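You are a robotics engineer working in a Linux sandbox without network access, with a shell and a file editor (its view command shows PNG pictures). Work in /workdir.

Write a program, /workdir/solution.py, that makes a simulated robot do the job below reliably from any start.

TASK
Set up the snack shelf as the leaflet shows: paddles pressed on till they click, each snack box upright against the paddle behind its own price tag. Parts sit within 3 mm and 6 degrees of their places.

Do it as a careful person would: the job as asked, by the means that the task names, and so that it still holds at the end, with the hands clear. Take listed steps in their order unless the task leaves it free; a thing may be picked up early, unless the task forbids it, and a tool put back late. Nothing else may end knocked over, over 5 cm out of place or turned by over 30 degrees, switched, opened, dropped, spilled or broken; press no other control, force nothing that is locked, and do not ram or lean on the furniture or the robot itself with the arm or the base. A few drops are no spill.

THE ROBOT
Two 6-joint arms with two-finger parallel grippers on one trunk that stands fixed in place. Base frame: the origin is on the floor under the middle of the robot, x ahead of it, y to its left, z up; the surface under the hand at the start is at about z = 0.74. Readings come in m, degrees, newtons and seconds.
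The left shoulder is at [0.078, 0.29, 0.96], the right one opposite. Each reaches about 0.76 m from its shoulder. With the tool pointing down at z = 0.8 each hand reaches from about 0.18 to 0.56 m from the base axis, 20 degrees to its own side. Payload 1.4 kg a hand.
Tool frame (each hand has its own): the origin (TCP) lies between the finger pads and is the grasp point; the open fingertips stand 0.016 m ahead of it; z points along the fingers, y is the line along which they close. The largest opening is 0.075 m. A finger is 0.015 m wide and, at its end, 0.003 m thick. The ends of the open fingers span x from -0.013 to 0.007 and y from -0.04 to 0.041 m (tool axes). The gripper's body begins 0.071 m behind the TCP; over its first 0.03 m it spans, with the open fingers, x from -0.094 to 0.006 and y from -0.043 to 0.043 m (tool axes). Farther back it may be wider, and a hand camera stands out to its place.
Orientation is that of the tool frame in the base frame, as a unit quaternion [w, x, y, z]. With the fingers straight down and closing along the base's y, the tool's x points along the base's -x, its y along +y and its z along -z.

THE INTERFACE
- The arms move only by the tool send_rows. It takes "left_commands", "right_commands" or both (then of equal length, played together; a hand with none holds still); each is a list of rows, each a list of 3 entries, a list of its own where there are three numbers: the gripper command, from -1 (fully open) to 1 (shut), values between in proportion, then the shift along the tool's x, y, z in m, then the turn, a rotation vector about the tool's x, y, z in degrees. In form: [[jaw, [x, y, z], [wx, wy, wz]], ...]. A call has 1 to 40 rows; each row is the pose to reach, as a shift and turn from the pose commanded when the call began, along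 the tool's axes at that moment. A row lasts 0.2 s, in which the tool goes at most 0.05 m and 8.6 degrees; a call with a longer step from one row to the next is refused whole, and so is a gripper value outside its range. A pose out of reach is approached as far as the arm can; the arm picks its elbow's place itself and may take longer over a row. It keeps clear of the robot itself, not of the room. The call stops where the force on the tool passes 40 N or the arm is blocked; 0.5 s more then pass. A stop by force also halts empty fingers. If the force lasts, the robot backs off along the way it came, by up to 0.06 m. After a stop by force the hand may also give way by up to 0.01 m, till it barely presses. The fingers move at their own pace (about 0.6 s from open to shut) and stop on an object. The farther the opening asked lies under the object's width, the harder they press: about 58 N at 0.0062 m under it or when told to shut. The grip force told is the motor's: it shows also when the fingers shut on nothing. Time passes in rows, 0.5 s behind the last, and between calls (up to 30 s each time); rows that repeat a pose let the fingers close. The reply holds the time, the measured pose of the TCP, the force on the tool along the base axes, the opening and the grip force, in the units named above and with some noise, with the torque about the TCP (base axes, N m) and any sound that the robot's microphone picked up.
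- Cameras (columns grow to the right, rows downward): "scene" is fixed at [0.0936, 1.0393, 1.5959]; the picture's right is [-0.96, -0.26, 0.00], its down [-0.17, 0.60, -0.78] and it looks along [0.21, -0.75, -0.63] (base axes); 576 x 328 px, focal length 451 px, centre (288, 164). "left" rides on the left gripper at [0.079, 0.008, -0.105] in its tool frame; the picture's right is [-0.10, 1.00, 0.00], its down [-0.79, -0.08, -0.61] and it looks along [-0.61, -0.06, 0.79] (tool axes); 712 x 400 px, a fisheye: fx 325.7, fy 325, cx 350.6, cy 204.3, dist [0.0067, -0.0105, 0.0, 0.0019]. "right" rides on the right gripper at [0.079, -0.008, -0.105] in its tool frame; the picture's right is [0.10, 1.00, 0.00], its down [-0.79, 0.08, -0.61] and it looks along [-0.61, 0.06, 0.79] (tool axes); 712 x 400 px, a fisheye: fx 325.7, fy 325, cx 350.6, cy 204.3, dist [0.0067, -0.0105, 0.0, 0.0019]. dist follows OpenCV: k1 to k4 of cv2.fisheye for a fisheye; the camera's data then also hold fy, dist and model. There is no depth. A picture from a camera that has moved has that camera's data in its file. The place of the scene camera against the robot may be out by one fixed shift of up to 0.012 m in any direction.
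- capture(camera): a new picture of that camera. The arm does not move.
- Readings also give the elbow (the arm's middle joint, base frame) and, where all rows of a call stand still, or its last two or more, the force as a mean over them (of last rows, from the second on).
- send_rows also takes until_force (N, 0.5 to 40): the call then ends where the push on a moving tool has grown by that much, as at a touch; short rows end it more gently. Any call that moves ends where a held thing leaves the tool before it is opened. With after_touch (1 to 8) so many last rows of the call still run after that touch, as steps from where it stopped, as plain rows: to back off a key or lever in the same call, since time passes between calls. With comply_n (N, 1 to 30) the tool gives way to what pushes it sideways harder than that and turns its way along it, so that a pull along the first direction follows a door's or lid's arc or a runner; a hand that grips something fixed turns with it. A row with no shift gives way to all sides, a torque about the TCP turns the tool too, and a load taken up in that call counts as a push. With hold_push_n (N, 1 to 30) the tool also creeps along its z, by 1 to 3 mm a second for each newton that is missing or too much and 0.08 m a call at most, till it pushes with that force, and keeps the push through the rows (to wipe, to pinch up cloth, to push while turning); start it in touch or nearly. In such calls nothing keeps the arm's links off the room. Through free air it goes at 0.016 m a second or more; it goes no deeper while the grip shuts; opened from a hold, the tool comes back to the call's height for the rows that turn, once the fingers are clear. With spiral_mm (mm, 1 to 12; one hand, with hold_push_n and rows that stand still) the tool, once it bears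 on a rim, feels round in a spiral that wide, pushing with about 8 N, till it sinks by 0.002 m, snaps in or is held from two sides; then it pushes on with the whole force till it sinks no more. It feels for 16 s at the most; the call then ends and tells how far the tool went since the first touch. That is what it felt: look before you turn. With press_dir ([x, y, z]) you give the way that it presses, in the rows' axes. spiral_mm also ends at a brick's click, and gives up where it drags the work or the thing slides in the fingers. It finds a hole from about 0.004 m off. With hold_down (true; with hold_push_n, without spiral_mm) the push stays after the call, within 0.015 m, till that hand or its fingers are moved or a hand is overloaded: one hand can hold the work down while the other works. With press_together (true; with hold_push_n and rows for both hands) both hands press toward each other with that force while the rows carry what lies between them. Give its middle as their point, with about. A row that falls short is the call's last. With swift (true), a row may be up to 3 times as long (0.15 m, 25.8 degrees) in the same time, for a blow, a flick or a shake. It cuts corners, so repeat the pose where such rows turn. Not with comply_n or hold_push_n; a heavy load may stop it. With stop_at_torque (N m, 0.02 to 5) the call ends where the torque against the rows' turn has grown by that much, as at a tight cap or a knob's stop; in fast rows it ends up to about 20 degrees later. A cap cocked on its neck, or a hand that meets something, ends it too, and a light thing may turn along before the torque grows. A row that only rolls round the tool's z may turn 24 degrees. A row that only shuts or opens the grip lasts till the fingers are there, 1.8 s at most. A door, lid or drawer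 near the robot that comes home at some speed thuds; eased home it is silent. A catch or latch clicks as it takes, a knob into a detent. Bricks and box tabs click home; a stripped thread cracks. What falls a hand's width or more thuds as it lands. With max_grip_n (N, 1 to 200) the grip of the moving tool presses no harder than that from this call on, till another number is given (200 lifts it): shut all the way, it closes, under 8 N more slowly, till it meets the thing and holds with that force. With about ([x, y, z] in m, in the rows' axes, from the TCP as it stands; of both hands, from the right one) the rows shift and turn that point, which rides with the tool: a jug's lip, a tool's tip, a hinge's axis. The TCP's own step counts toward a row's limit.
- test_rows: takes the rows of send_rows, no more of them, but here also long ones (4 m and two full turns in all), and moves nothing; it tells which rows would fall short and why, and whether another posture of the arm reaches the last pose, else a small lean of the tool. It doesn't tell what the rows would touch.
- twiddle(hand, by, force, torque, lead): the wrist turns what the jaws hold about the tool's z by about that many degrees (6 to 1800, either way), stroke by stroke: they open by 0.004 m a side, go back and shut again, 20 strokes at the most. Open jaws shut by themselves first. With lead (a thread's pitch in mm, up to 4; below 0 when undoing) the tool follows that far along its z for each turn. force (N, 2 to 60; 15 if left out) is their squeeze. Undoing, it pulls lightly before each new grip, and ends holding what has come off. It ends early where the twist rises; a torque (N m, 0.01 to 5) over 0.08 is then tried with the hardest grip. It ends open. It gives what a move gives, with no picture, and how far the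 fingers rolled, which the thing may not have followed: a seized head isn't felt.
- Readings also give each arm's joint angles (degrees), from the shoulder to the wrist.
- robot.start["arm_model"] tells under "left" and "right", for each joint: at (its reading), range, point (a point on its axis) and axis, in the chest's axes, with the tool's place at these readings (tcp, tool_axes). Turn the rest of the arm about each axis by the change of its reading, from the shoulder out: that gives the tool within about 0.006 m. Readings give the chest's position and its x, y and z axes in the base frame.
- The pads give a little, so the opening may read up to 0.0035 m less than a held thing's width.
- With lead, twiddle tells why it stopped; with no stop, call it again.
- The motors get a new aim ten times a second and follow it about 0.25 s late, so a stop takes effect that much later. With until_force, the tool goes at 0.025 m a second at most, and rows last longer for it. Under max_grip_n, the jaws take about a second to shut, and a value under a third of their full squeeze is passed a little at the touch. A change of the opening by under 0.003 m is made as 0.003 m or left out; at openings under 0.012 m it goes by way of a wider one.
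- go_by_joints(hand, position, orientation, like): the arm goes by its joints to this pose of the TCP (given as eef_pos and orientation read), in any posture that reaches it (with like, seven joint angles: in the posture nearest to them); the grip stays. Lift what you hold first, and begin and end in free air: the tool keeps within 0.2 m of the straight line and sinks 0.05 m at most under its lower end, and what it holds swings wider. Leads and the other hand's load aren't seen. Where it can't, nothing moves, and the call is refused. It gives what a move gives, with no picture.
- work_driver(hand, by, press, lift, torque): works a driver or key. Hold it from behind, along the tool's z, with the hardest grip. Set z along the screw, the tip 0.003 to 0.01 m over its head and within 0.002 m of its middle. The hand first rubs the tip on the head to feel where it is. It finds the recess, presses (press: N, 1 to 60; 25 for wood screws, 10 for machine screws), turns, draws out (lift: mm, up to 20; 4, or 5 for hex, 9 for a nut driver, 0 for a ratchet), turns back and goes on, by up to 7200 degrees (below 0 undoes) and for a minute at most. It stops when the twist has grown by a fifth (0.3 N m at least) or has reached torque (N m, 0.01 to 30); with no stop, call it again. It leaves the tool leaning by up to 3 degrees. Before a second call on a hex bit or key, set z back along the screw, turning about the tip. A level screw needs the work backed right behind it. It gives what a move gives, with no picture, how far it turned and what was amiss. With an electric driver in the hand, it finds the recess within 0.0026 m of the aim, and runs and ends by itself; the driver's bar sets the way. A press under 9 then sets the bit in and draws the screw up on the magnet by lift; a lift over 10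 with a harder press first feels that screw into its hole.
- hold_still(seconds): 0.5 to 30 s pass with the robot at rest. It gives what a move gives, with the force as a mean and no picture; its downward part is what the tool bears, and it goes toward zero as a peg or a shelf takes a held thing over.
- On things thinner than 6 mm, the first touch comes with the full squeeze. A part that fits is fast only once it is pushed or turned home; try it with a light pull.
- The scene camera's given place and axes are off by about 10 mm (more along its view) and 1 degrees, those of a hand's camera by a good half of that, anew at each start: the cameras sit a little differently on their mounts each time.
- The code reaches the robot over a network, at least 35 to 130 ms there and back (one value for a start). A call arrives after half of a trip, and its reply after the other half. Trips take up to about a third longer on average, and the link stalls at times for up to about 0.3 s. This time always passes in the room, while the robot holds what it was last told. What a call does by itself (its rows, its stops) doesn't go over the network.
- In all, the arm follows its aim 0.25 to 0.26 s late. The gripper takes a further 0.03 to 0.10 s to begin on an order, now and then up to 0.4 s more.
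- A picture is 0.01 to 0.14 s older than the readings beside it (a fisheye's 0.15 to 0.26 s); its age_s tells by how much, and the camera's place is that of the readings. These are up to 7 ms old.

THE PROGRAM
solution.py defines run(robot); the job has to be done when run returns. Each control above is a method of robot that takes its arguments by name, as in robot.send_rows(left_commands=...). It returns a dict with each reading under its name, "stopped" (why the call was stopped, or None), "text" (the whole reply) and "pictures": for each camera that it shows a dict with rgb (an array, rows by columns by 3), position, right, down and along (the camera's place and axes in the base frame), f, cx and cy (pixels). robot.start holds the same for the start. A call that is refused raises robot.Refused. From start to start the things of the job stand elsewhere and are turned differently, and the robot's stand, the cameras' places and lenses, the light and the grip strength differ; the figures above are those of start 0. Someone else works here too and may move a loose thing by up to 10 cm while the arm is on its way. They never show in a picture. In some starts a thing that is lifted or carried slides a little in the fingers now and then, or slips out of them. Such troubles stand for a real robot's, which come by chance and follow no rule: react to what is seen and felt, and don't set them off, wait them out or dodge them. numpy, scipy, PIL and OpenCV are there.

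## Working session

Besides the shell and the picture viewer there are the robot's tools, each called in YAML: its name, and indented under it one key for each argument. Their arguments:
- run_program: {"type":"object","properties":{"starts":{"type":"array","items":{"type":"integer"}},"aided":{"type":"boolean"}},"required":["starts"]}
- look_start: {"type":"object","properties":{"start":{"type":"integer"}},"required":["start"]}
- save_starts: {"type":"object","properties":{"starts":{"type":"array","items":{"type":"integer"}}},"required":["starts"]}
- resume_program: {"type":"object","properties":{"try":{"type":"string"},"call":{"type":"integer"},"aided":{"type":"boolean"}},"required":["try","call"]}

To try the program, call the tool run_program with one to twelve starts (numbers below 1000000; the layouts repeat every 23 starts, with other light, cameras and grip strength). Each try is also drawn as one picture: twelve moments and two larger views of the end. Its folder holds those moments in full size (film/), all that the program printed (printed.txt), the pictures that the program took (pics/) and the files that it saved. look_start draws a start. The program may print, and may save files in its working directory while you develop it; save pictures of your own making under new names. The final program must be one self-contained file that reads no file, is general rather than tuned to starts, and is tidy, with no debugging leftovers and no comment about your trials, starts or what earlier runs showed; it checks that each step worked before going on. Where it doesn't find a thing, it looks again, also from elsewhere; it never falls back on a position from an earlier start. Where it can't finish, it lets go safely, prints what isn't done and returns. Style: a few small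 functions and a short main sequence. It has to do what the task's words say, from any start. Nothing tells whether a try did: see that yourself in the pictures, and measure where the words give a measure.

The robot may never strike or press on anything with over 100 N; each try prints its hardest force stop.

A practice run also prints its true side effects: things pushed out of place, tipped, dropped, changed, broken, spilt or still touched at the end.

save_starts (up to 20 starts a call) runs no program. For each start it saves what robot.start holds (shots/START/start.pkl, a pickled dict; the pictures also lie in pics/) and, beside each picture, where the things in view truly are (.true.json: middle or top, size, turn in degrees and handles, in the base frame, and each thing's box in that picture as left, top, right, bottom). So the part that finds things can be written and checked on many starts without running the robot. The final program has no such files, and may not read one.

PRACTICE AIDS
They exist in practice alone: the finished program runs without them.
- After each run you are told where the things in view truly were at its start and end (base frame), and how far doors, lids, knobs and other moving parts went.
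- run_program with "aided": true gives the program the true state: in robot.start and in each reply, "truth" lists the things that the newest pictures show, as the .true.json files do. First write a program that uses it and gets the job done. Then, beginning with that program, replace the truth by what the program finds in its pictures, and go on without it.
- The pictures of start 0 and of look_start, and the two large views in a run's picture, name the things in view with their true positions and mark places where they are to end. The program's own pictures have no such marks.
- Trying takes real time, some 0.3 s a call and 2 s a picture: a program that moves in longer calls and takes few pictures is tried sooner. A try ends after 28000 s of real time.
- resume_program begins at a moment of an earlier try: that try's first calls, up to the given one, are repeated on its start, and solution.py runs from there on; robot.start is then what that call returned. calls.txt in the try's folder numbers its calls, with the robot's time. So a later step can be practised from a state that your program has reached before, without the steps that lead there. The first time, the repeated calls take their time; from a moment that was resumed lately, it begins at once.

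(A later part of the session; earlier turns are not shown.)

```bash
cd /workdir; wc -l src/*.py; cat src/b_shape.py | sed -n 120,215p; cat src/h_job.py
```

```text
  127 src/a_geo.py
  173 src/b_shape.py
  197 src/c_see.py
  210 src/d_world.py
  141 src/e_find.py
  221 src/f_arm.py
  146 src/g_plan.py
  437 src/h_job.py
   16 src/i_run.py
 1668 total
def plain_shape(colour, *boxes, **more):
    return Shape(boxes, [edge for box in boxes for edge in block(box, colour, **more)])


def grips(axis, width, points, spare, cost=0):
    """Ways to close on this width along an axis of a thing, from all sides: (tool pose, width, opening, cost)."""
    across = [turn(2, 90), np.eye(4), turn(0, 90)][axis]
    return [(move(*point) @ across @ turn(2, flip) @ turn(1, tilt) @ move(-2, 0, -8), width, min(75, width + spare), cost)
            for point in points for flip in (0, 180) for tilt in np.arange(0, 360, 7.5)]


class Kind:
    """A kind of thing: its shape, the ways it rests with the colour at some heights, and the ways to grip it.

    Falls are the ways it may come to lie after a mishap: pitch, roll and height above the table.
    Sides are the rolls at which it may also be put down while it is being righted.
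    """

    def __init__(self, name, shape, rests, ways=(), force=0, turns=(0,), falls=(), sides=()):
        self.name, self.shape, self.rests, self.force, self.turns = name, shape, rests, force, turn(2, turns)
        self.falls = [self.fallen(turn(0, pitch) @ turn(1, roll), height) for pitch, roll, height in falls]
        self.stands = [rest for rest, _ in rests + [self.fallen(turn(1, roll), 0) for roll in sides]]
        if ways:
            self.grips, self.widths, self.openings, self.costs = map(np.array, zip(*ways))

    def fallen(self, tipped, height):
        rest, points = move(z=height - carry(tipped, self.shape.corners)[..., 2].min()) @ tipped, self.shape.points
        return rest, {round(carry(rest, points[abs(points[:, 2] - level) < 7])[:, 2].mean()): colour
                      for level, colour in reversed(self.rests[0][1].items())}  # at one height, the colour of its foot counts


UPRIGHT, FACE_DOWN = np.eye(4), move(0, 37.5, 13) @ turn(0, 90)
COLOURS = {'yellow': YELLOW, 'red': RED, 'green': GREEN}
SHELF = Kind('shelf', shelf_shape(), [(UPRIGHT, {8: GREY}), (UPRIGHT, {8: NONE})])
LEAFLET = Kind('leaflet', leaflet_shape(), [(UPRIGHT, {8: WHITE})])
RACK = Kind('rack', plain_shape(WOOD, (-35, 35, -60, 60, 0, 4), (-35, 35, -60, -42, 0, 20), (-35, 35, 42, 60, 0, 20), rounding=1),
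            [(UPRIGHT, {3: WOOD, 18: WOOD})], turns=(0, 180))
BLOCK = Kind('tag block', plain_shape(WOOD, (-34, 34, -48, 48, 0, 14), rounding=1), [(UPRIGHT, {12: WOOD})], turns=(0, 180))
HOLDERS = RACK, BLOCK
TRACK = Kind('track', track_shape(), [(UPRIGHT, {10: BLACK, 24: ORANGE})],
             [way for y in (-60, -35, -12, 12, 35, 60) for way in grips(0, 42, [(0, y, 11)], 18, (y / 50) ** 2)]
             + grips(1, 9, [(0, 64, 27.5)], 14, 4) + grips(2, 13.5, [(x, 0, 6.75) for x in (-9, 9)], 20, 1), 200, sides=(-90, 90),
             falls=np.r_[grid((-24, -10, 0, 10, 24), [0], (0, 13, 28)), grid([0], (-90, -35, 35, 90), (0, 13))])
PADDLE = Kind('paddle', paddle_shape(), [(UPRIGHT, {12: WHITE, 40: WHITE, 66: WHITE}), (FACE_DOWN, {3: WHITE, 20: WHITE})],
              grips(0, 54, [(0, -11, 40), (0, -11, 58)], 18) + grips(0, 54, [(0, -11, 66)], 9, 1.5) + grips(1, 4, [(0, -11, 58)], 20)
              + grips(0, 33, [(0, 3, 12)], 16, .5) + grips(2, 24, [(0, 4, 12)], 20, 1), 200,
              falls=grid((0, 20, 35, 50, 65, 80, -113), [0], (0, 20)))
DIVIDER = Kind('divider', divider_shape(), [(move(z=4), {38: WHITE, 58: WHITE})],
               [way for y in (-60, -30, 0, 30, 60) for way in grips(0, 3, [(0, y, 46)], 20, (y / 45) ** 2)]
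               + grips(0, 3, [(0, y, 49) for y in (-42, -25, 25, 42)], 10, 3), 200, (0, 180))
TAGS = [Kind(name + ' tag', plain_shape(colour, (-25, 25, -2, 2, 0, 34)), [(move(z=4), {22: colour, 33: colour})],
             grips(0, 50, [(0, 0, 29)], 18) + grips(1, 4, [(0, 0, 29)], 16, 3), 20, (0, 180)) for name, colour in COLOURS.items()]
BOXES = [Kind(name + ' box', plain_shape(colour, (-33, 33, -18, 18, 0, 95), crease=.5, rounding=.7), [(UPRIGHT, {60: colour, 90: colour})],
              grips(0, 66, [(0, 0, 74)], 9) + grips(1, 36, [(0, 0, 87)], 16, 1), 10, (0, 180)) for name, colour in COLOURS.items()]


# ---------------------------------------------------------------- handling the parts

STOCK = {SHELF: 1, LEAFLET: 1, **dict.fromkeys(BOXES, 1), TRACK: 3, BLOCK: 1, **dict.fromkeys(TAGS, 1), DIVIDER: 2, RACK: 1, PADDLE: 3}
# Tool poses from which the left hand looks over its half of the table: x, y, z, heading, lean. The right mirrors them.
PARKED = (230, 450, 235, 0, 0)
VIEWS = [(265, 470, 220, 0, 0), (265, 260, 220, 0, 0), (290, 50, 220, -10, 0), (400, 20, 225, -10, 10), (490, 70, 240, -15, 22),
         (420, 240, 220, -50, 8), (390, 270, 220, 10, 6), (510, 280, 240, 0, 20), (490, 480, 240, 10, 20), (390, 500, 220, 10, 6)]
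RUB = [(1.5, -2), (-2.5, -1), (3, 0), (-3, 1), (1, 2)]
SLIP = np.array([1, .03, 1, .05, 1.5, .05])  # how a thing can shift between the finger pads
SWUNG = turn(1, np.arange(-75, 76, 15))  # how it can swing round between them
TOTTER = np.array([1, 1, .8, .8, 1, 1])  # how a tall part can sit amiss on the shelf
ON_RAIL = move(0, 74) @ turn(0, -6) @ move(0, -84)  # a divider that rests on the front rail instead of in its guides


def view_pose(arm, view):
    x, y, z, heading, lean = view
    return tool_at((x, y * arm.side, z), heading * arm.side, lean)


def onto_tongue(way):
    """A paddle's way onto its tongue: it is drawn over the tongue's top till its socket drops on."""
    return move(z=46), move(0, -2.5 * way, 22.5), [[
        (move(0, -2.5 * way, 16.5), (0, 0, 0)), (move(0, 3 * way, 16.5), (0, .6 * way, -1.6)), (move(z=2), (0, 0, -1))]]


def along_wall():
    """A divider's way into its guides: nose down, into the back guide first, and down along the back wall."""
    def at(y, height, push=(0, 0, 0), dip=3):
        return move(0, 84 + y, height) @ turn(0, dip) @ move(0, -84), push

    return at(-13, 80)[0], at(-3, 46)[0], [[at(-1, 37), at(0, 34, (0, .2, -1.2))], [at(1.5, 28, (0, .8, 0)), at(1.5, 22, (0, .8, -1.2))],
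                                           [at(1.5, 10, (0, .7, -1)), at(1, 0, (0, .3, -1.5), 0)]]


def corner_first(side, face):
    """A tag's way into its slot: tipped so that one corner enters, over to the slot's wall and to its end, and down."""
    def at(x, y, height, push=(0, 0, 0), tilt=5, lean=6):
        return (move(x * side, y * face, height) @ turn(1, tilt * side) @ turn(0, -lean * face) @ move(-25 * side, -2 * face),
                np.multiply(push, (side, face, 1)))

    return at(21, -1, 40)[0], at(21, 0, 18)[0], [[
        at(21, 0, 11), at(21, 1, 10, (0, .2, -.6)), at(21, 3, 8, (0, 1.1, -.7)), at(26, 2.5, 7.5, (1.7, .4, -.7)),
        at(26, 2.5, 3, (1.2, .3, -1), 3, 2), at(25.6, 2.3, 0, (.3, .1, -1.4), 1, 0)]]


def against_paddle():
    """A box's way: leaning forward, down in front of its paddle, back till its foot presses against it, and onto the track."""
    def at(y, height, push=(0, 0, 0), lean=4.5):
        return move(0, 18 + y, height) @ turn(0, lean) @ move(0, -18), push

    return at(-22, 72)[0], at(-9, 13)[0], [[at(-3, 9), at(1.5, 7, (0, .7, 0)), at(1.5, 3, (0, .7, -1)), at(1.5, 0, (0, .6, -1.8), 3.5)]]


class Job:
    def __init__(self, robot):
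        self.world = World()
        self.arms = [Arm(robot, self.world, name) for name in SIDE]
        self.stock = {kind: [Thing(self.world, kind) for _ in range(count)] for kind, count in STOCK.items()}
        self.shelf, self.random = self.stock[SHELF][0], np.random.default_rng(0)
        self.failures, self.shunned, self.trims, self.baffled = [], [], {}, 0

    # -------------------------------------------- looking

    def park(self, but=None):
        for arm in self.arms:
            if arm is not but and norm(step_of(inv(view_pose(arm, PARKED)) @ arm.pose())) > 40:
                arm.travel(view_pose(arm, PARKED))

    def look_from(self, arm, views):
        self.park(arm)
        pictures, arm.opening = [], arm.opening if arm.held else 75
        for view in views:
            tool = arm.poses_at(arm.joints_along(view_pose(arm, view)))
            if Obstacles(solids_round(arm, arm.held)).clearance(tool[None], arm.balls())[0] > 5:
                arm.travel(tool)
                pictures.append(arm.look())
        return pictures

    def survey(self):
        """Calibrates the arms and cameras on the shelf, and finds all things."""
        world, sets = self.world, []
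        for arm in self.arms:
            arm.resume()
        for arm in self.arms:
            sets.append(self.look_from(arm, VIEWS))
            calibrate_camera(world, sets[-1])
        for _ in range(3):
            pictures = sets[0] + sets[1]
            for picture in pictures:
                picture.forget()
            if any(find(world, [self.shelf], some, 6) for some in sets):
                break
            sets = [self.look_from(arm, self.other_views()) for arm in self.arms]
        else:
            return
        left = Chart(pictures).best_pictures(self.shelf)
        for least in .85, .75, .6:
            left = [picture for picture in left if picture.arm.drift(30) or not world.measure(picture, self.shelf, least, 4).good]
        if not self.take_stock(pictures):
            self.look_again()

    def other_views(self):
        return VIEWS + self.random.uniform(-1, 1, (len(VIEWS), 5)) * [25, 50, 10, 20, 6] + [10, 0, -10, 0, 6]

    def take_stock(self, pictures, rounds=((3, WARM), (3, WAN), (9, WARM)), kinds=STOCK, fallen=False):
        """Looks for what is missing; tells whether all is found."""
        for effort, warmth in rounds:
            for picture in pictures:
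                picture.warmth = warmth
            for kind in kinds:
                missing = [thing for thing in self.stock[kind] if not thing.known]
                if missing:
                    find(self.world, missing, pictures, effort, fallen)
        show_stock(self, pictures)
        return all(thing.known for things in self.stock.values() for thing in things if thing.kind not in HOLDERS)

    def look_again(self, near=None):
        """Looks from other places, first round the point near, and drops and finds anew what has moved."""
        log('LOOK AGAIN', near)
        for reach in [330] * (near is not None) + [np.inf]:
            views, pictures = self.other_views(), []
            for arm in self.arms:
                some = [view for view in views if near is None or norm([view[0] + 60 - near[0], view[1] * arm.side - near[1]]) < reach]
                pictures += self.look_from(arm, some) if some else []
            chart = Chart(pictures)
            for thing in self.world.things:
                if thing.bearer is None:
                    thing.loosen(ON_TABLE)
                    thing.known = confirm(self.world, thing, chart, 2, 1) > (.72 if thing is self.shelf else .45)
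            self.take_stock(pictures, [(3, WARM)], [SHELF])
            self.recover(chart, .62)
            if self.take_stock(pictures):
                return
        self.shelf.known = self.shelf.known or confirm(self.world, self.shelf, chart, 2) > .55
        self.take_stock(pictures, [(2, WARM), (2, WAN)], fallen=True)
        self.recover(chart, .4)

    def recover(self, chart, enough):
        """Takes back the parts that were missed on the shelf, if they are there after all."""
        for thing in itertools.chain(*self.stock.values()):
            if not thing.known and thing.bearer in self.world.things:
                thing.loosen(ON_TABLE * 2)
                thing.known = confirm(self.world, thing, chart, 2, 1) > enough

    def spot(self, picture, thing):
        """Measures a thing that may have shifted a little; tells whether the picture agrees with it."""
        world, held, borne = self.world, thing.bearer in self.arms, thing.bearer in self.world.things
        free = SLIP if held else TOTTER if borne and thing.kind in (DIVIDER, *BOXES) else ON_TABLE
        thing.loosen(free * (.05 if borne else .3))
        fit = world.fit(picture, thing)
        for enough, wider in (.85, 4), (.65, 10):
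            if fit.share() < enough and not thing.latched:
                state = world.state()
                picture.arm.drift(30 * (not held))
                thing.loosen(free * wider + (.1 if held else .5 * borne))
                wide = world.fit(picture, thing, 3)
                gain = wide.support * wide.amount - fit.support * fit.amount
                least = .8 if thing is self.shelf and wider > 4 else .65  # shifted by a lane, the shelf looks much the same
                if wide.share() > max(fit.share(), least) and gain > 4 + 10 * borne + .06 * fit.amount + wide.surprise ** 2:
                    log('WIDE', thing.kind.name, fit.share(), wide.share(), gain, wide.surprise, step_of(inv(fit.pose) @ wide.pose))
                    fit = wide
                else:
                    world.restore(state)
        if held and fit.share() < .6 and thing.kind is not DIVIDER:
            fit = self.rival(picture, thing, fit, SWUNG @ thing.local, SLIP * 4 + .2)
        if borne and fit.share() < .75 and thing.kind is DIVIDER:
            seat = move(*thing.local[:3, 3])
            fit = self.rival(picture, thing, fit, [thing.local, seat @ ON_RAIL @ inv(seat) @ thing.local], [2, 3, 1, 1, 3, 1.5])
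        if fit.share() > .55 and fit.amount and fit.surprise < 6:
            world.learn(picture, thing, fit)
        note(picture, thing, fit)
        return fit.share() > .5 or thing.latched

    def rival(self, picture, part, fit, poses, spread):
        """Tries whether the part rather has one of these poses on its bearer; returns the fit that stands."""
        world = self.world
        state, merit = world.state(), (fit.support - .4) * fit.amount + 8
        for pose in poses:
            part.put(part.bearer, pose, spread)
            trial = world.fit(picture, part, 3)
            if trial.share() > .75 and (trial.support - .4) * trial.amount > merit:
                state, merit, fit = world.state(), (trial.support - .4) * trial.amount + 5, trial
                log('RIVAL', part.kind.name, trial.share(), merit)
        world.restore(state)
        return fit

    def watch(self, arm, *targets):
        """Takes a picture and refines the estimates by it; the first target has to be in its place. Returns those that are."""
        arm.check_grip()
        picture, tool = arm.look(True), arm.pose()[:3, 3]
        others = [thing for thing in self.world.things if thing not in (*targets, arm.held) and thing.kind not in (LEAFLET, *HOLDERS)]
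        near = sorted(others, key=lambda thing: norm(thing.pose()[:3, 3] - tool) - 150 * (thing is self.shelf))[:7]
        for thing in sorted(near, key=lambda thing: -self.world.fit(picture, thing).amount)[:4]:
            fit = self.world.measure(picture, thing, .75, 1)
            note(picture, thing, fit)
            if thing is self.shelf and fit.amount > 150 and fit.share() < .5:
                raise Missing(thing)
        found = [thing for thing in dict.fromkeys([*targets, arm.held]) if thing and self.spot(picture, thing)]
        compare(arm, targets)
        if targets and targets[0] not in found:
            raise Missing(targets[0])
        return found

    def inspect(self, goals):
        """Looks at the shelf from several sides, and measures the parts in these places against it."""
        parts = [part for goal in goals for part in self.stock[goal.kind] if goal.holds(part)]
        middle, found = self.shelf.pose()[:3, 3], []
        arm = min(self.arms, key=lambda arm: norm(arm.pose()[:3, 3] - middle))
        self.park(arm)
        for part in parts:
            part.loosen(ON_TABLE * .1 + (part.kind in BOXES) * ON_TABLE * 1.2)
        points = grid(LANES, [20], [75]) if goals[0].kind in BOXES else grid((60, -60), [-20], [40])
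        for point in carry(self.shelf.pose(), points):
            out = point[:2] - [60, 300 * arm.side]
            arm.travel(tool_at(point, np.degrees(np.arctan2(out[1], out[0])) / 2, 22 * ramp(norm(out), 420, 650)) @ move(44, 0, -190))
            found += self.watch(arm, self.shelf, *parts)
            log('INSPECT', *[goal.offset(part)[:3] for goal, part in zip(goals, parts)])
        for part in parts:
            if part not in found:
                raise Missing(part)

    # -------------------------------------------- handling

    def take(self, arm, part, grip):
        """Grips the part and lifts it; tells whether it is in the hand."""
        kind = part.kind

        def tool(height):
            return move(z=height) @ part.pose() @ kind.grips[grip]

        depth = carry(part.pose(), part.shape.corners)[..., 2].max() - tool(0)[2, 3] + 16
        self.park(arm)
        arm.opening, arm.squeeze, expected = kind.openings[grip], 200, part.pose()
        arm.travel(tool(depth + 35))
        self.watch(arm, part)
        for _ in range(4):
            if norm((part.pose() - expected)[:3, 3]) > 25:
                raise Missing(part)
            if not arm.settle(tool(depth + 5), tool(0)):
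                return False
            self.watch(arm, part)
            off = step_of(inv(tool(depth + 5)) @ arm.pose())
            log('hover miss', off)
            if abs(off[1]) < 1.5 and norm(off) < 4:
                break
        arm.slide([tool(0)], 8)
        off = step_of(inv(arm.pose()) @ tool(0))
        if norm(off) < 9:
            arm.set_fingers(0, kind.force)
        log('grip', off, arm.gap, arm.reply[arm.name + '_gripper_force'])
        if not -4.5 < arm.gap - kind.widths[grip] < 2.5:
            arm.set_fingers(kind.openings[grip])
            arm.lift(depth + 35)
            return False
        arm.held, arm.grasp, arm.clicked, part.planned = part, arm.gap, False, kind.grips[grip]
        height, part.beneath = 25 if part.bearer is None else 12 if kind in BOXES else 60, (part.bearer, part.local)
        part.put(arm, pose_of(off * [1, 0, 1, 0, 1, 0]) @ inv(kind.grips[grip]), SLIP * 1.5 + .45)
        arm.lift(height, 5)
        self.watch(arm)
        return True

    def take_aim(self, arm, place, shift, onward, within):
        """Brings the held part to this shift of its place, unless it is there already; tells whether it is near."""
        for _ in range(3):
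            if norm(place.miss(arm.held, shift)[:2]) > within:
                if not arm.settle(arm.bringing(place.pose(shift)), arm.bringing(place.pose(onward))):
                    return False
                log('above', step_of(inv(place.pose(shift)) @ arm.held.pose()))
        return norm(place.miss(arm.held, shift)[:2]) < within + 4

    def come_over(self, arm, place, high, low, targets):
        """Brings the held part over its place and takes aim; down a deep way, it goes on till it is between the walls."""
        depth = (high - low)[2, 3]
        if depth > 50 and abs(place.miss(arm.held, low)).max() < 20:
            return True
        arm.travel(arm.bringing(place.pose(high)))
        if depth > 50:
            arm.settle(arm.bringing(place.pose(high)), arm.bringing(place.pose(low)))
        self.watch(arm, *targets)
        if arm.held.slip() > 10 or not self.take_aim(arm, place, high, low, 3 if depth > 50 else 5):
            return False
        if depth > 50:
            arm.slide([arm.bringing(place.pose(move(z=depth * .45) @ low))])
        return True

    def sink(self, arm, place, leg, leeway):
        """Takes the held part along a leg of its way, rubbing it to and fro if it sticks; tells whether it got down."""
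        end = leg[-1][0]
        for _ in range(2):
            if not arm.guide([place.pose(shift) for shift, _ in leg], [place.frame()[:3, :3] @ push for _, push in leg]):
                return False
            height = place.miss(arm.held, end)[2]
            log('sunk', _, step_of(inv(place.frame()) @ arm.held.pose() @ inv(place.turn)), height)
            if height < leeway:
                return True
            leg = [(move(x, y, height) @ end, (.5 * np.sign(x), 0, -1.3)) for x, y in RUB] + leg[-1:]
        return False

    def lower(self, arm, place):
        """Brings the held part down into its place; tells whether it got there."""
        part, targets = arm.held, [] if place.bearer is None else [self.shelf, place.bearer]
        rooms = [arm.room_at(arm.bringing(place.pose(low))) for _, low, _ in place.ways]
        ways = [place.ways[i] for i in np.argsort(rooms)[::-1] if rooms[i] >= min(max(rooms), 5)]
        if part.slip() > 6:
            part.planned = inv(part.local)
        self.park(arm)
        offset = trim = self.trims.get((arm, part), 0) * place.free
        for (high, low, legs), seek in zip(ways * 4, (.5, -.5, 1, 0)):
            low, legs = pose_of(offset) @ low, [[(pose_of(offset) @ shift, push) for shift, push in leg] for leg in legs]
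            if not self.come_over(arm, place, high, low, targets):
                return False
            part.beneath = place.bearer, place.local @ place.turn
            arm.settle(arm.bringing(place.pose(low)), arm.bringing(place.pose(legs[0][0][0])))
            self.watch(arm, *targets)
            leeway = place.leeway[2] + 10 * (part.kind is DIVIDER and not seek)  # last try: it may have slid down in the fingers unseen
            down = (part.slip() < 10 and self.take_aim(arm, place, low, legs[0][0][0], 6 if place.bearer is None else 1.6)
                    and all(self.sink(arm, place, leg, leeway if leg is legs[-1] else 2.5) for leg in legs))
            self.watch(arm, *targets)
            log('  seen', place.offset(part), place.miss(part))
            seated = down and (place.miss(part, pose_of(trim))[:2] < place.leeway[:2]).all()
            if seated:
                catch = part.kind is PADDLE and place.bearer is not None
                part.latched = catch and (arm.clicked or any(arm.press(force) for force in (14, 19, 24, 29, 34)))
                if part.latched or not catch:
                    return True
            if place.free.any():
                offset = offset - .55 * place.free * (place.offset(part) - trim).clip(-5, 5)
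            else:
                offset = self.random.uniform(-1, 1, 6) * [1.6, 1, 0, 0, 0, .5] + [0, seek * (place.leeway[1] - 4), 0, 0, 0, 0]
            clear = low if part.kind in BOXES and place.offset(part)[2] < 10 and part.slip() < 10 else high
            arm.lift(max(clear[2, 3] - place.offset(part)[2], 3), 8)
            if seated or part.slip() > 10:
                return False
        return False

    def let_go(self, arm, place):
        """Releases the part and looks at it; how far it is from where it seemed in the hand trims the next try."""
        part, arm.held, seemed = arm.held, None, place.offset(arm.held)
        part.put(place.bearer, place.local @ pose_of(seemed * place.free) @ place.turn, place.free * 1.2 + .35)
        arm.relax()
        arm.set_fingers(min(75, arm.gap + 12))
        arm.lift(carry(part.pose(), part.shape.corners)[..., 2].max() - arm.pose()[2, 3] + 35, 8)
        self.watch(arm, part)
        if place.bearer is not None:
            self.trims[arm, part] = (seemed - place.offset(part)).clip(-4, 4) * [.8, 0, 0, 0, 0, 0]
        log('released', place.offset(part))

    def empty_hands(self):
        """Lays what a hand still holds on a free spot of the table, just as it hangs."""
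        for arm in [arm for arm in self.arms if arm.held]:
            part, tool, balls = arm.held, arm.pose(), arm.balls()
            tools = SPOTS @ move(*-tool[:2, 3], 1 - (carry(tool, balls[:, :3])[:, 2] - balls[:, 3]).min()) @ tool
            tools = tools[np.argsort(-arm.room_at(tools))[:400:4]]
            tool = tools[Obstacles(solids_round(arm, part)).clearance(move(z=40) @ tools, balls).round().argmax()]
            part.known = False
            with contextlib.suppress(Missing):
                arm.travel(move(z=40) @ tool)
                arm.slide([tool], 6)
            arm.held = None
            arm.set_fingers(min(75, arm.gap + 20))
            arm.lift(110, 8)

    # -------------------------------------------- the steps

    def empty(self, goals):
        return [goal for goal in goals if not any(goal.holds(part) for part in self.stock[goal.kind])]

    def plan(self, goal, goals):
        """The cheapest next move toward the goal: cost, arm, grip, place and part."""
        spare = [part for part in self.stock[goal.kind]
                 if part.located() and (part.passing or not any(other.holds(part) for other in goals))]
        in_the_way = [part for part in spare if norm((part.pose() - goal.pose())[:3, 3]) < 40]
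        spare = ([part for part in spare if part.bearer in self.arms] or in_the_way or spare) * goal.bearer.located()
        slots = [other for other in goals if other is not goal
                 and all(norm((part.pose() - other.pose())[:3, 3]) > 10 for part in self.world.things)]
        stops = slots if goal.kind in (DIVIDER, *TAGS) else None
        plans = [(*Planner(self.arms, part, self.failures, self.shunned).plan(goal, stops), part) for part in spare]
        return min(plans, key=lambda plan: plan[0], default=[np.inf])

    def advance(self, goal, goals):
        """Makes one move toward the goal."""
        cost, *plan = self.plan(goal, goals)
        if cost == np.inf:
            log('NO PLAN', goal.kind.name)
            self.baffled += 1
            self.empty_hands()
            return self.look_again()
        arm, grip, place, part = plan
        log('PLAN', part.kind.name, round(cost, 1), arm.name, arm.held is None and part.kind.widths[grip], 'to', place.pose()[:3, 3])
        if not arm.held:
            if not self.take(arm, part, grip):
                self.failures.append((arm, part, part.kind.grips[grip]))
        elif self.lower(arm, place):
            part.passing = place.local is not goal.local
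            self.let_go(arm, place)
        elif place.bearer is None and part.slip() < 10:
            self.shunned.append(place.local[:2, 3])
        else:
            self.failures.append((arm, part, inv(part.local)))

    def fill(self, goals):
        """Does one step of the leaflet, the hardest place first, and checks it; returns the places that are still empty."""
        goal = None
        for _ in range(15 * len(goals)):
            checkpoint(self)
            try:
                empty = self.empty(goals)
                if empty:
                    if goal not in empty:
                        held = [arm.held.kind for arm in self.arms if arm.held]  # DEV
                        empty = [goal for goal in empty if goal.kind in held] or empty  # DEV
                        goal = max(empty, key=lambda goal: np.nan_to_num(self.plan(goal, goals)[0], posinf=0))
                    self.advance(goal, goals)
                if not self.empty(goals):
                    self.inspect(goals)
            except Missing as missing:
                thing = missing.args[0]
                log('MISSING', thing.kind.name)
                near, thing.known = thing.pose()[:2, 3], False
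                if thing.bearer in self.arms:
                    thing.put(*thing.beneath, ON_TABLE + .5)
                self.look_again(near)
            if not self.empty(goals) or self.baffled > 2:
                break
        log('STEP DONE', len(self.empty(goals)), time.process_time())
        return self.empty(goals)

    def steps(self):
        """The places of each step of the leaflet."""
        tipped = [corner_first(side, face) for side in (-1, 1) for face in (-1, 1)]
        return [[Place(TRACK, self.shelf, move(x, 5, 12.5), [straight_down(8, 4, -15)], FAST, (6, 8, 4.5)) for x in LANES],
                [Place(PADDLE, track, move(0, 61.3, 13.5), [onto_tongue(-1), onto_tongue(1)]) for track in self.stock[TRACK]],
                [Place(DIVIDER, self.shelf, move(x, 5, 12.5), [along_wall()], FAST, (5, 13, 8)) for x in GUIDES],
                [Place(kind, self.shelf, move(x, -87, 18), tipped) for kind, x in zip(TAGS, LANES)],
                [Place(kind, self.shelf, move(x, 35.3, 26), [against_paddle()], ACROSS, (1.7, 8, 4.5)) for kind, x in zip(BOXES, LANES)]]
```

```bash
cd /workdir; cat src/i_run.py src/g_plan.py src/f_arm.py
```

```text
def run(robot):
    job = Job(robot)
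    steps = job.steps()
    try:
        job.survey()
        for goals in steps:
            if job.fill(goals):
                break
    except robot.Refused as refusal:
        print('The robot refused a call:', refusal)
    job.empty_hands()
    job.park()
    undone = [goal.kind.name for goals in steps for goal in job.empty(goals)]
    print('Not in place: ' + ', '.join(undone) if undone else 'The shelf is set up.')


# ---------------------------------------------------------------- choosing grips

REGRIP = 7
FAST, ACROSS = np.zeros(6), np.array([1, 0, 0, 0, 0, 1])
SPOTS = flat(*grid(range(240, 561, 40), range(-400, 401, 40), range(0, 360, 30)).T)


def straight_down(depth, touch=0, start=0):
    """A way into a place, as shifts of it: one to travel to, one to take aim from, and legs of (shift, push in N)."""
    return move(0, start, depth + 30), move(z=depth + 6), [[(move(z=touch), (0, 0, 0)), (UPRIGHT, (0, 0, -1.4))]]


class Place:
    """Where a part may be put: a spot on a bearer and the ways into it.

    Free are the components of its pose that nothing there sets; leeway is how far off it may seem when it is in.
    """

    def __init__(self, kind, bearer, local, ways, free=FAST, leeway=(5, 5, 4.5), turn=UPRIGHT):
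        self.kind, self.bearer, self.local, self.ways, self.free, self.leeway, self.turn = kind, bearer, local, ways, free, leeway, turn

    def frame(self):
        return self.local if self.bearer is None else self.bearer.pose() @ self.local

    def pose(self, shift=UPRIGHT):
        return self.frame() @ shift @ self.turn

    def turned(self):
        """The same place for each way round that the part may be."""
        return [Place(self.kind, self.bearer, self.local, self.ways, self.free, self.leeway, self.turn @ way) for way in self.kind.turns]

    def offset(self, part):
        return step_of(inv(self.frame()) @ part.pose() @ inv(self.turn))

    def miss(self, part, shift=UPRIGHT):
        """How far the part's lower corners are from where this shift has them: across, along and above."""
        corners = carry(shift @ self.turn, part.shape.corners.reshape(-1, 3))
        low = corners[corners[:, 2] < corners[:, 2].min() + 10]
        off = carry(inv(self.frame()) @ part.pose() @ inv(shift @ self.turn), low) - low
        return np.r_[abs(off[:, :2]).max(0), off[:, 2].max()]

    def holds(self, part):
        """Whether the part sits here as it should."""
        middle = move(*part.shape.points.mean(0))
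        off = step_of(inv(self.pose() @ middle) @ part.pose() @ part.kind.turns @ middle)
        near = (norm(off[:, :3] / ([2.1, 2.5, 3.3] if self.free.any() else 3.3), axis=1) < 1) & (norm(off[:, 3:], axis=1) < 5)
        return part.known and part.bearer is self.bearer and (part.latched if part.kind is PADDLE else near.any())


class Planner:
    """Weighs all grips of both arms on a part, and the stops on the way at which it could be gripped anew."""

    def __init__(self, arms, part, failures, shunned):
        kind, self.arms, self.part, self.holder = part.kind, arms, part, part.bearer if part.bearer in arms else None
        self.grips, self.widths, self.openings, self.costs = kind.grips, kind.widths, kind.openings, kind.costs
        self.tilts = [76] * len(kind.grips) + [110] * bool(self.holder)
        if self.holder:
            like = norm(step_of(part.local @ kind.grips), axis=1).argmin()
            self.grips = np.r_[self.grips, [part.planned if part.slip() < 6 else inv(part.local)]]
            self.widths, self.openings, self.costs = [np.r_[each, each[like]] for each in (self.widths, self.openings, self.costs)]
        self.shunned = np.reshape(shunned, (-1, 2))
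        self.solids = {arm: solids_round(arm, part) for arm in arms}
        self.blame = {arm: sum(self.likeness(grip) for *who, grip in failures if who == [arm, part]) for arm in arms}

    def likeness(self, failed):
        """What a failed grip adds to the cost of each grip."""
        apart = norm(step_of(inv(failed) @ self.grips), axis=1)
        return 5 * (apart < 25) + 2 * (apart < 5)

    def reach_costs(self, arm, poses, wanted=True, high=None):
        tools = poses[:, None] @ self.grips
        raised = move(z=45) @ tools if high is None else high[None, None] @ self.grips
        tilt = np.degrees(np.arccos(np.clip(-tools[..., 2, 2], -1, 1)))
        costs, some = np.full(tilt.shape, np.inf), (tilt < self.tilts) & wanted
        spare, above = arm.room_at(tools[some]), arm.room_at(raised[some])
        costs[some] = np.where((spare > 2) & (above > -1.5), 4 * ramp(spare, 12, 2) ** 2 + 4 * ramp(above, 10, -3) ** 2, np.inf)
        return costs + (tilt / 45) ** 2 + self.costs + self.blame[arm] + ramp(poses[:, 1, 3:] * arm.side, 0, -300)

    def crowd_costs(self, arm, pose, solids, wanted, spare=100):
        """What it costs to come near the part itself and, opened by spare only, near the solids."""
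        costs, clear = np.full(len(self.grips), np.inf), np.inf
        if wanted.any():
            narrow = np.minimum(self.openings, self.widths + spare)
            for some, openings in ([(pose, self.part.shape.boxes)], self.openings), (solids, narrow):
                if some:
                    balls = {opening: hand_balls(arm.side, opening) for opening in set(openings[wanted])}
                    hands = np.array([balls[opening] for opening in openings[wanted]])
                    clear = np.minimum(clear, Obstacles(some).clearance(pose @ self.grips[wanted], hands))
            costs[wanted] = np.where(clear > .5, 8 * ramp(clear, 6, .5) ** 2, np.inf)
        return costs

    def grip_costs(self, pose, spare=100, high=None):
        """The cost of each grip of one arm and then of the other, with the part at this pose."""
        reach = [self.reach_costs(arm, pose[None], True, high)[0] for arm in self.arms]
        return np.concatenate([costs + self.crowd_costs(arm, pose, self.solids[arm], costs < np.inf, spare)
                               for arm, costs in zip(self.arms, reach)])

    @staticmethod
    def by_way_of(stops, ends):
        """The least cost from each grip and from each stop to an end."""
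        for _ in range(3):
            from_stop = (stops + ends).min(1) + REGRIP
            ends = np.minimum(ends, (stops + from_stop[:, None]).min(0))
        return ends, from_stop

    def table_stops(self, starts, ends):
        """The free spots on the table that promise most, and the least cost from each grip to an end by way of any."""
        places, costs, obstacles = [], [], Obstacles(self.part.world.solids(np.eye(4), self.part))
        for rest in self.part.kind.stands:
            points = carry(rest, self.part.shape.points[::10])
            fallen = points @ [[1, 0, 0], [0, 1, 0], [0, -.8 * (self.part.kind is PADDLE), 0]]
            outline = np.r_[points * [1, 1, 0], fallen[::2]]
            alone = self.crowd_costs(self.arms[0], rest, [], np.ones(len(self.grips), bool))
            for spots in [SPOTS[k::12] for k in range(12 // len(self.part.kind.turns))]:
                free = spots[(obstacles.distance(carry(spots, outline)).min((1, 2)) > 22)
                             & (norm(spots[:, None, :2, 3] - self.shunned, axis=-1) > 50).all(1)]
                costs.append(np.hstack([self.reach_costs(arm, free @ rest, alone < np.inf) + alone for arm in self.arms]))
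                places += [(spot, rest) for spot in free]
        costs = np.concatenate(costs)
        ends, onward = self.by_way_of(costs, ends)
        through = (costs + starts).min(1) + onward
        chosen = np.argsort(through)[np.unique(np.geomspace(1, max(1, np.isfinite(through).sum()), 40).astype(int)) - 1]
        return [Place(self.part.kind, None, places[i][0], [straight_down(0)], ON_TABLE, (12, 12, 9), places[i][1]) for i in chosen], ends

    def plan(self, goal, stops=None):
        """The whole cost, and arm, grip and place for the next move."""
        if self.holder:
            starts = np.full(2 * len(self.grips), np.inf)
            starts[(self.arms.index(self.holder) + 1) * len(self.grips) - 1] = 0
        else:
            starts = self.grip_costs(self.part.pose())
        places = goal.turned()
        costs = 1.5 * np.array([self.grip_costs(place.pose(), 3, place.pose(goal.ways[0][0])) for place in places])
        ends, direct = costs.min(0), (starts + costs.min(0)).min()
        if direct > REGRIP + 4 + starts.min() + ends.min() or direct == np.inf:
            if stops is None:
                stops, ends = self.table_stops(starts, ends)
            stops = [way for stop in stops for way in stop.turned()]
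            if stops:
                at_stops = np.array([self.grip_costs(stop.pose(), 100, stop.pose(stop.ways[0][0])) + 4 * (stop.bearer is not None)
                                     for stop in stops])
                costs, places = np.r_[costs, at_stops + self.by_way_of(at_stops, ends)[1][:, None]], places + stops
        place, choice = np.unravel_index((costs + starts).argmin(), costs.shape)
        return (costs + starts).min(), self.arms[choice // len(self.grips)], choice % len(self.grips), places[place]


# ---------------------------------------------------------------- keeping clear

TRUNK = (-300, 162, -700, 700, 0, 188)


class Obstacles:
    """Upright columns round boxes; since they reach down to the table, what clears them also does so higher up."""

    def __init__(self, solids):
        frames, halves, tops = [], [], []
        for pose, boxes in solids:
            axis = pose[:3, abs(pose[2, :3]).argmin()]
            frame = flat(*pose[:2, 3], np.degrees(np.arctan2(axis[1], axis[0])))
            for box in boxes:
                corners = carry(inv(frame) @ pose, grid(*box))
                low, high = corners.min(0), corners.max(0)
                frames.append(inv(frame @ move(*(low + high)[:2] / 2)))
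                halves.append((high - low)[:2] / 2)
                tops.append(high[2])
        self.frames, self.halves, self.tops = np.array(frames), np.array(halves), np.array(tops)

    def distance(self, points, pick=slice(None)):
        frames = self.frames[pick]
        aside = abs(np.einsum('...j,kij->...ki', points[..., :2], frames[:, :2, :2], optimize=True) + frames[:, :2, 3]) - self.halves[pick]
        above = points[..., 2:] - self.tops[pick]
        return np.sqrt((np.maximum(aside, 0) ** 2).sum(-1) + np.maximum(above, 0) ** 2) + np.minimum(np.maximum(aside.max(-1), above), 0)

    def clearance(self, poses, balls):
        """The least distance of the balls from the columns and the table, for each pose."""
        points = carry(poses, balls[..., :3])
        middles = points.mean(-2)
        near = (self.distance(middles) < norm(points - middles[..., None, :], axis=-1).max() + 60).any(0)
        apart = self.distance(points, near).min(-1, initial=1000)
        return (np.minimum(apart, points[..., 2]) - balls[..., 3]).min(-1)


def solids_round(arm, but):
    """All that the arm must keep clear of: the things, the trunk, and the other arm where it is parked."""
    parked = (0, 340, *sorted((-arm.side * 360, -arm.side * 700)), 0, 500)
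    return arm.world.solids(np.eye(4), but) + [(np.eye(4), np.reshape([TRUNK, parked], (-1, 3, 2)))]


# ---------------------------------------------------------------- moving

# How far the aim has to lead a joint against its friction, when it turns down and when it turns up.
SLACK = np.array([[-.6, -2.1, -1.25, -1.1, -1, -.85], [.6, 1.35, .9, 1.05, 1.05, .85]])
PLAY = np.array([.22, .3, .35, .35, .4, .5])  # turning a joint back by less than this does more harm than good
RUN_UP = np.array([.6, .8, .9, .9, .9, .9])
STIFFNESS = np.radians([80, 80, 80, 10, 10, 10])  # N m for each degree of lead
BEND = np.array([0, -.49, 1, -.51, 0, 0])  # bends a stretched elbow and leaves the tool about where it is


class Missing(Exception):
    """A thing is not where it was thought to be."""


class Arm(Linkage):
    def __init__(self, robot, world, name):
        super().__init__(world, name, robot.start)
        self.robot, self.slack, self.opening, self.held, self.squeeze = robot, SLACK.copy(), 75, None, 200
        self.way, self.reply, self.clicked, self.grasp = np.zeros(6), robot.start, False, 0

    def angles(self):
        """The joint readings less what the links give under the motors' push."""
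        return self.q + self.errors[GIVE] * np.clip(self.aim - self.q, -2, 2)

    def relax(self):
        self.way = np.zeros(6)
        self.send([self.angles()] * 2)

    def take_in(self, reply):
        before, self.reply = self.q, reply
        self.clicked |= any(word in str(reply.get('heard')) for word in ('snap', 'click'))
        self.read(reply)
        self.drift(self.q - before)

    def resume(self):
        """Sets the commanded pose to the aim outright, which rows, being relative, cannot do."""
        self.aim = self.aim.clip(LOW, HIGH)
        tool = forward(self.side, self.aim)
        with contextlib.suppress(self.robot.Refused):
            self.take_in(self.robot.go_by_joints(
                hand=self.name, position=((tool[:3, 3] + [0, 0, TABLE]) / 1000).tolist(),
                orientation=np.roll(Rotation.from_matrix(tool[:3, :3]).as_quat(), 1).tolist(), like=np.insert(self.aim, 2, 0).tolist()))

    def send(self, aims):
        """Runs through these joint aims; tells whether it got to their end."""
        rows = [self.aim]
        for aim in np.clip(aims, LOW, HIGH):
            poses = forward(self.side, np.linspace(rows[-1], aim, 9))
            steps = step_of(inv(poses[:-1]) @ poses[1:]) * 8
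            count = int(max(norm(steps[:, :3], axis=1).max() / 46, norm(steps[:, 3:], axis=1).max() / 8)) + 1
            rows += list(np.linspace(rows[-1], aim, count + 1)[1:])
        for first in range(1, len(rows), 40):
            some = np.array(rows[first:first + 40])
            steps = step_of(inv(forward(self.side, self.aim)) @ forward(self.side, some))
            commands = [[1 - self.opening / 37.5, (step[:3] / 1000).tolist(), step[3:].tolist()] for step in steps]
            self.take_in(self.robot.send_rows(**{self.name + '_commands': commands}, max_grip_n=self.squeeze))
            self.aim = some[-1]
            if self.reply['stopped'] or 'out of reach' in self.reply['text']:
                self.way, self.aim = np.zeros(6), self.q
                for arm in self.world.members[:2]:
                    arm.resume()
                self.check_grip()
                return False
        return True

    def check_grip(self):
        if self.held and self.gap < self.grasp - 1:
            self.grasp = 0
            self.set_fingers(0, self.squeeze)
            self.grasp = self.gap
            if self.gap < 1:
                part, self.held = self.held, None
                raise Missing(part)

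    def follow(self, path, free=False, pace=.7):
        """Moves through these joint readings, leading each joint by its friction; in free air it learns that anew.

        The wrist lags more than the other joints, so it turns by only pace a row.
        """
        aims, run, start = [], np.zeros(6), self.angles()
        for end in [q for a, b in zip([start, *path], path) for q in np.linspace(a, b, int(abs(b - a)[3:5].max() / pace) + 2)[1:]]:
            way = np.where(abs(end - start) > PLAY, np.sign(end - start), self.way)
            lead = np.where(way > 0, self.slack[1], self.slack[0]) * abs(way)
            aims += [start + lead] * int((way != self.way).any()) + [end + lead]
            run, self.way = run * (way == self.way) + way * (end - start), way
            start = np.where(way * (end - start) > 0, end, start)
        done, miss = self.send(aims + aims[-1:]), self.angles() - end
        if done and free and abs(miss).max() < 1.2:
            share = np.where(self.way == [[-1], [1]], .4, .25) * (run > .8 * RUN_UP) * ((BEND == 0) | (end[2] > 50))
            self.slack = (self.slack - share * miss.clip(-.6, .6)).clip(SLACK - .9, SLACK + .9)
        if done and free and abs(miss).max() > 1.8: log('EVENT miss', miss)  # DEV
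        log('   moved', miss * 10, self.way, end[2], self.reply[self.name + '_wrist_force'])
        return done

    def joints_along(self, tools):
        """Joint readings for these poses; where the wrist is at a limit, the tool leans rather than miss the point."""
        leaning = self.poses_at(self.joints_for(tools).clip(LOW + 2, HIGH - [1.5, 1.5, 1.5, 4, 1.5, 1.5]))
        leaning[..., 3] = tools[..., 3]
        q = self.joints_for(leaning)
        return (q + np.maximum(30 - q[..., 2:3], 0) * BEND).clip(LOW + 2, HIGH - 1.5)

    def slide(self, tools, pace=12):
        """Moves on straight lines through these poses, by pace a row."""
        path = [self.pose()]
        for tool in tools:
            way = step_of(inv(path[-1]) @ tool)
            count = int(max(norm(way[:3]), norm(way[3:])) / pace) + 1
            path += list(path[-1] @ pose_of(np.linspace(0 * way, way, count + 1)[1:]))
        return self.follow(self.joints_along(np.array(path[1:])))

    def lift(self, height, pace=12):
        return self.slide([move(z=height) @ self.pose()], pace)

    def room_at(self, tools):
        """Degrees to spare at these poses, by the readings and in truth."""
        q = self.joints_for(tools)
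        return np.minimum(room(q), room(q + self.errors[OFFSET]) + 1)

    def bringing(self, pose):
        """The tool's pose at which the held part has this pose."""
        return pose @ inv(self.held.local)

    def balls(self):
        load = carry(self.held.local, self.held.shape.points[::6]) if self.held else np.zeros((0, 3))
        return np.vstack([hand_balls(self.side, max(self.gap, self.opening)), np.pad(load, ((0, 0), (0, 1)))])

    def travel(self, tool):
        """Goes up, across and down, on the lowest way that keeps well clear."""
        start, balls, obstacles, ways = self.pose(), self.balls(), Obstacles(solids_round(self, self.held)), []
        for extra in (-1000, 0, 25, 50, 80, 120, 170):
            top = max(start[2, 3], tool[2, 3]) + extra
            up, down = [self.joints_along(move(z=np.linspace(0, max(top - end[2, 3], 0), 5)) @ end) for end in (start, tool)]
            across = np.linspace(up[-1], down[-1], 30)
            clear = obstacles.clearance(self.poses_at(across), balls)
            wanted = np.minimum(22, np.minimum(*[clear[end] + norm(across - across[end], axis=1) for end in (0, -1)]) - 2)
            rise, sink = [*up[1:], up[-1]] * int(top > start[2, 3]), [down[-1], *down[:0:-1]] * int(top > tool[2, 3])
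            between = list(np.linspace(up[-1], down[-1], int(abs(down[-1] - up[-1])[2] / 10) + 2)[1:-1])
            ways.append((min(0, (clear - wanted).min()) - max(extra, 0) / 100, rise + between + sink + [down[0]]))
            if (clear > wanted).all():
                break
        *path, goal = [self.angles(), *max(ways, key=lambda way: way[0])[1]]
        back = path[-1] - goal
        easing = [goal + back * left / abs(back).max() for left in (2.5, .8) if abs(back).max() > 1.5 * left]
        return self.follow(path[1:] + easing + [goal], free=True, pace=np.inf)

    def settle(self, tool, onward):
        """Comes to the pose with every joint turning the way it will go on turning toward the next pose."""
        goal, then = self.joints_along(np.array([tool, onward]))
        way = np.where(abs(then - goal) > .2, np.sign(then - goal), 1)
        back = goal - way * np.maximum(abs(then - goal) * 9 / norm((onward - tool)[:3, 3]), RUN_UP)
        first = np.where(way * (self.angles() - back) > 0, np.minimum(way * back, way * self.angles() - PLAY - .05) * way, back)
        rows = int(norm((tool - self.pose())[:3, 3]) / 12) + 2
        return self.follow([*np.linspace(self.angles(), first, rows)[1:], first, *np.linspace(first, goal, 4)[1:]], free=True)

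    def lead_for(self, force):
        """The lead of the joints at which the held part's foot pushes with this force."""
        places = (self.poses_at(self.angles() + np.eye(7, 6, -1) * .01) @ self.held.local)[:, :3, 3]
        return np.degrees((places[1:] - places[0]) @ force) / 10 / STIFFNESS

    def guide(self, poses, forces):
        """Takes the held part through these poses, pushing with these forces where it meets something."""
        q = self.joints_along(self.bringing(np.array(poses)))
        return self.slide(self.poses_at(q + [self.lead_for(force) for force in forces]), 2.5)

    def press(self, force):
        """Pushes the held part straight down and eases off again; tells whether something clicked."""
        forces = [*np.linspace(3, force, 5), *[force] * 3, *np.linspace(force, 3, 5), 2, 2]
        self.way = np.zeros(6)
        self.send(self.angles() + np.outer(forces, self.lead_for([0, 0, -1])))
        return self.clicked

    def set_fingers(self, opening, squeeze=200):
        self.opening, self.squeeze = opening, squeeze
        self.send([self.aim] * 3)

    def look(self, close_up=False):
        return Picture(self, self.robot.capture(camera=self.name)['pictures'][self.name], close_up)
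```

```bash
cd /workdir; ls -d */ | head -30; ls tries 2>/dev/null | tail -30; cat sm; cat dev/last.py
```

```text
dev/
keep/
pics/
runs/
shots/
src/
start0/
v/
#!/usr/bin/env python3
"""compact story of runs: sm RUNGLOB"""
import sys,glob,re
for d in sorted(sum([glob.glob(f'/workdir/runs/{a}' if '_' in a else f'/workdir/runs/{a}_*') for a in sys.argv[1:]],[])):
    out=[]; n=0
    for l in open(d+'/log.txt'):
        m=re.match(r'\[(\d+)\] +(.*)',l)
        if not m: continue
        n,t=int(m[1]),m[2]
        if t.startswith('PLAN'):
            p=re.match(r'PLAN (.*?) ([\d.]+) (left|right) (\S+) to (.*)',t); w=p[1].split()
            nm=w[0][:2] if len(w)==1 else w[0][0]+w[1][0].upper()
            out.append(f'{n}>' if p[4]=='False' else f'| {n}:{nm}{p[3][0].upper()}{p[4]}'+(f'({float(p[2]):.0f})' if float(p[2])>12 else ''))
        elif t.startswith('seen'): out[-1]+='s'
        elif t.startswith('hover'): out[-1]+='h'
        elif t.startswith('MISSING'): out.append(f'!!{n}:'+t)
        elif t.startswith('LOOK'): out.append(f'LOOK{n}')
        elif t.startswith('STOCK') and 'MISSING' in t: out.append('-'+t[6:-8])
        elif t.startswith('STEP'): out.append('\n   ' if t.split()[2]=='0' else f'UNDONE{t.split()[2]}')
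        elif t.startswith('CUT'): out.append('CUT')
        elif t.startswith('text'):
            if 'snap' in t or 'click' in t: out[-1:]=[''.join(out[-1:])+'*']
            elif 'out of reach' in t: out.append(f'<{n} reach>')
            else: out.append(f'<{n} {t[5:70]}>')
        elif t.startswith('EVENT'): out.append(f'<{n} {t[6:]}>')
    print(d.split('/')[-1],' '.join(out),f'end{n}')
import sys,glob,os,cv2,numpy as np
rows=[]
for run in sys.argv[1:]:
    ps=sorted((p for p in glob.glob(f'/workdir/runs/{run}/pics/*.png') if '/000_' not in p),key=lambda p:int(os.path.basename(p).split('_')[0]))[-3:]
    ims=[cv2.resize(cv2.imread(p)[20:380,140:580],None,fx=1.1,fy=1.1) for p in ps]
    cv2.putText(ims[0],run,(5,20),0,.6,(255,0,255),2); rows.append(np.hstack(ims))
cv2.imwrite('/workdir/v/a.png',np.vstack(rows))
```

```bash
cd /workdir; ls runs | tail -24; for r in 048_start206 049_start212; do echo == $r; ls runs/$r; grep -n -i -E "stop|left the|thud|slip" runs/$r/calls.txt | head; cat runs/$r/printed.txt | tail -5; wc -l runs/$r/calls.txt; done; head -5 runs/048_start206/calls.txt
```

```text
045_start104
046_start200
046_start201
046_start202
046_start203
046_start204
046_start205
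048_start206
048_start207
048_start208
048_start209
048_start210
048_start211
049_start212
049_start213
049_start214
049_start215
049_start216
049_start217
051_start214
052_start0
052_start13
052_start3
052_start6
== 048_start206
calls.txt
film
film.png
pics
printed.txt
solution.py
The shelf is set up.
473 runs/048_start206/calls.txt
== 049_start212
calls.txt
film
film.png
pics
printed.txt
solution.py
The shelf is set up.
561 runs/049_start212/calls.txt
1 1.3 s go_by_joints
2 2.1 s go_by_joints
3 3.9 s send_rows
4 6.6 s send_rows
5 6.7 s capture
```

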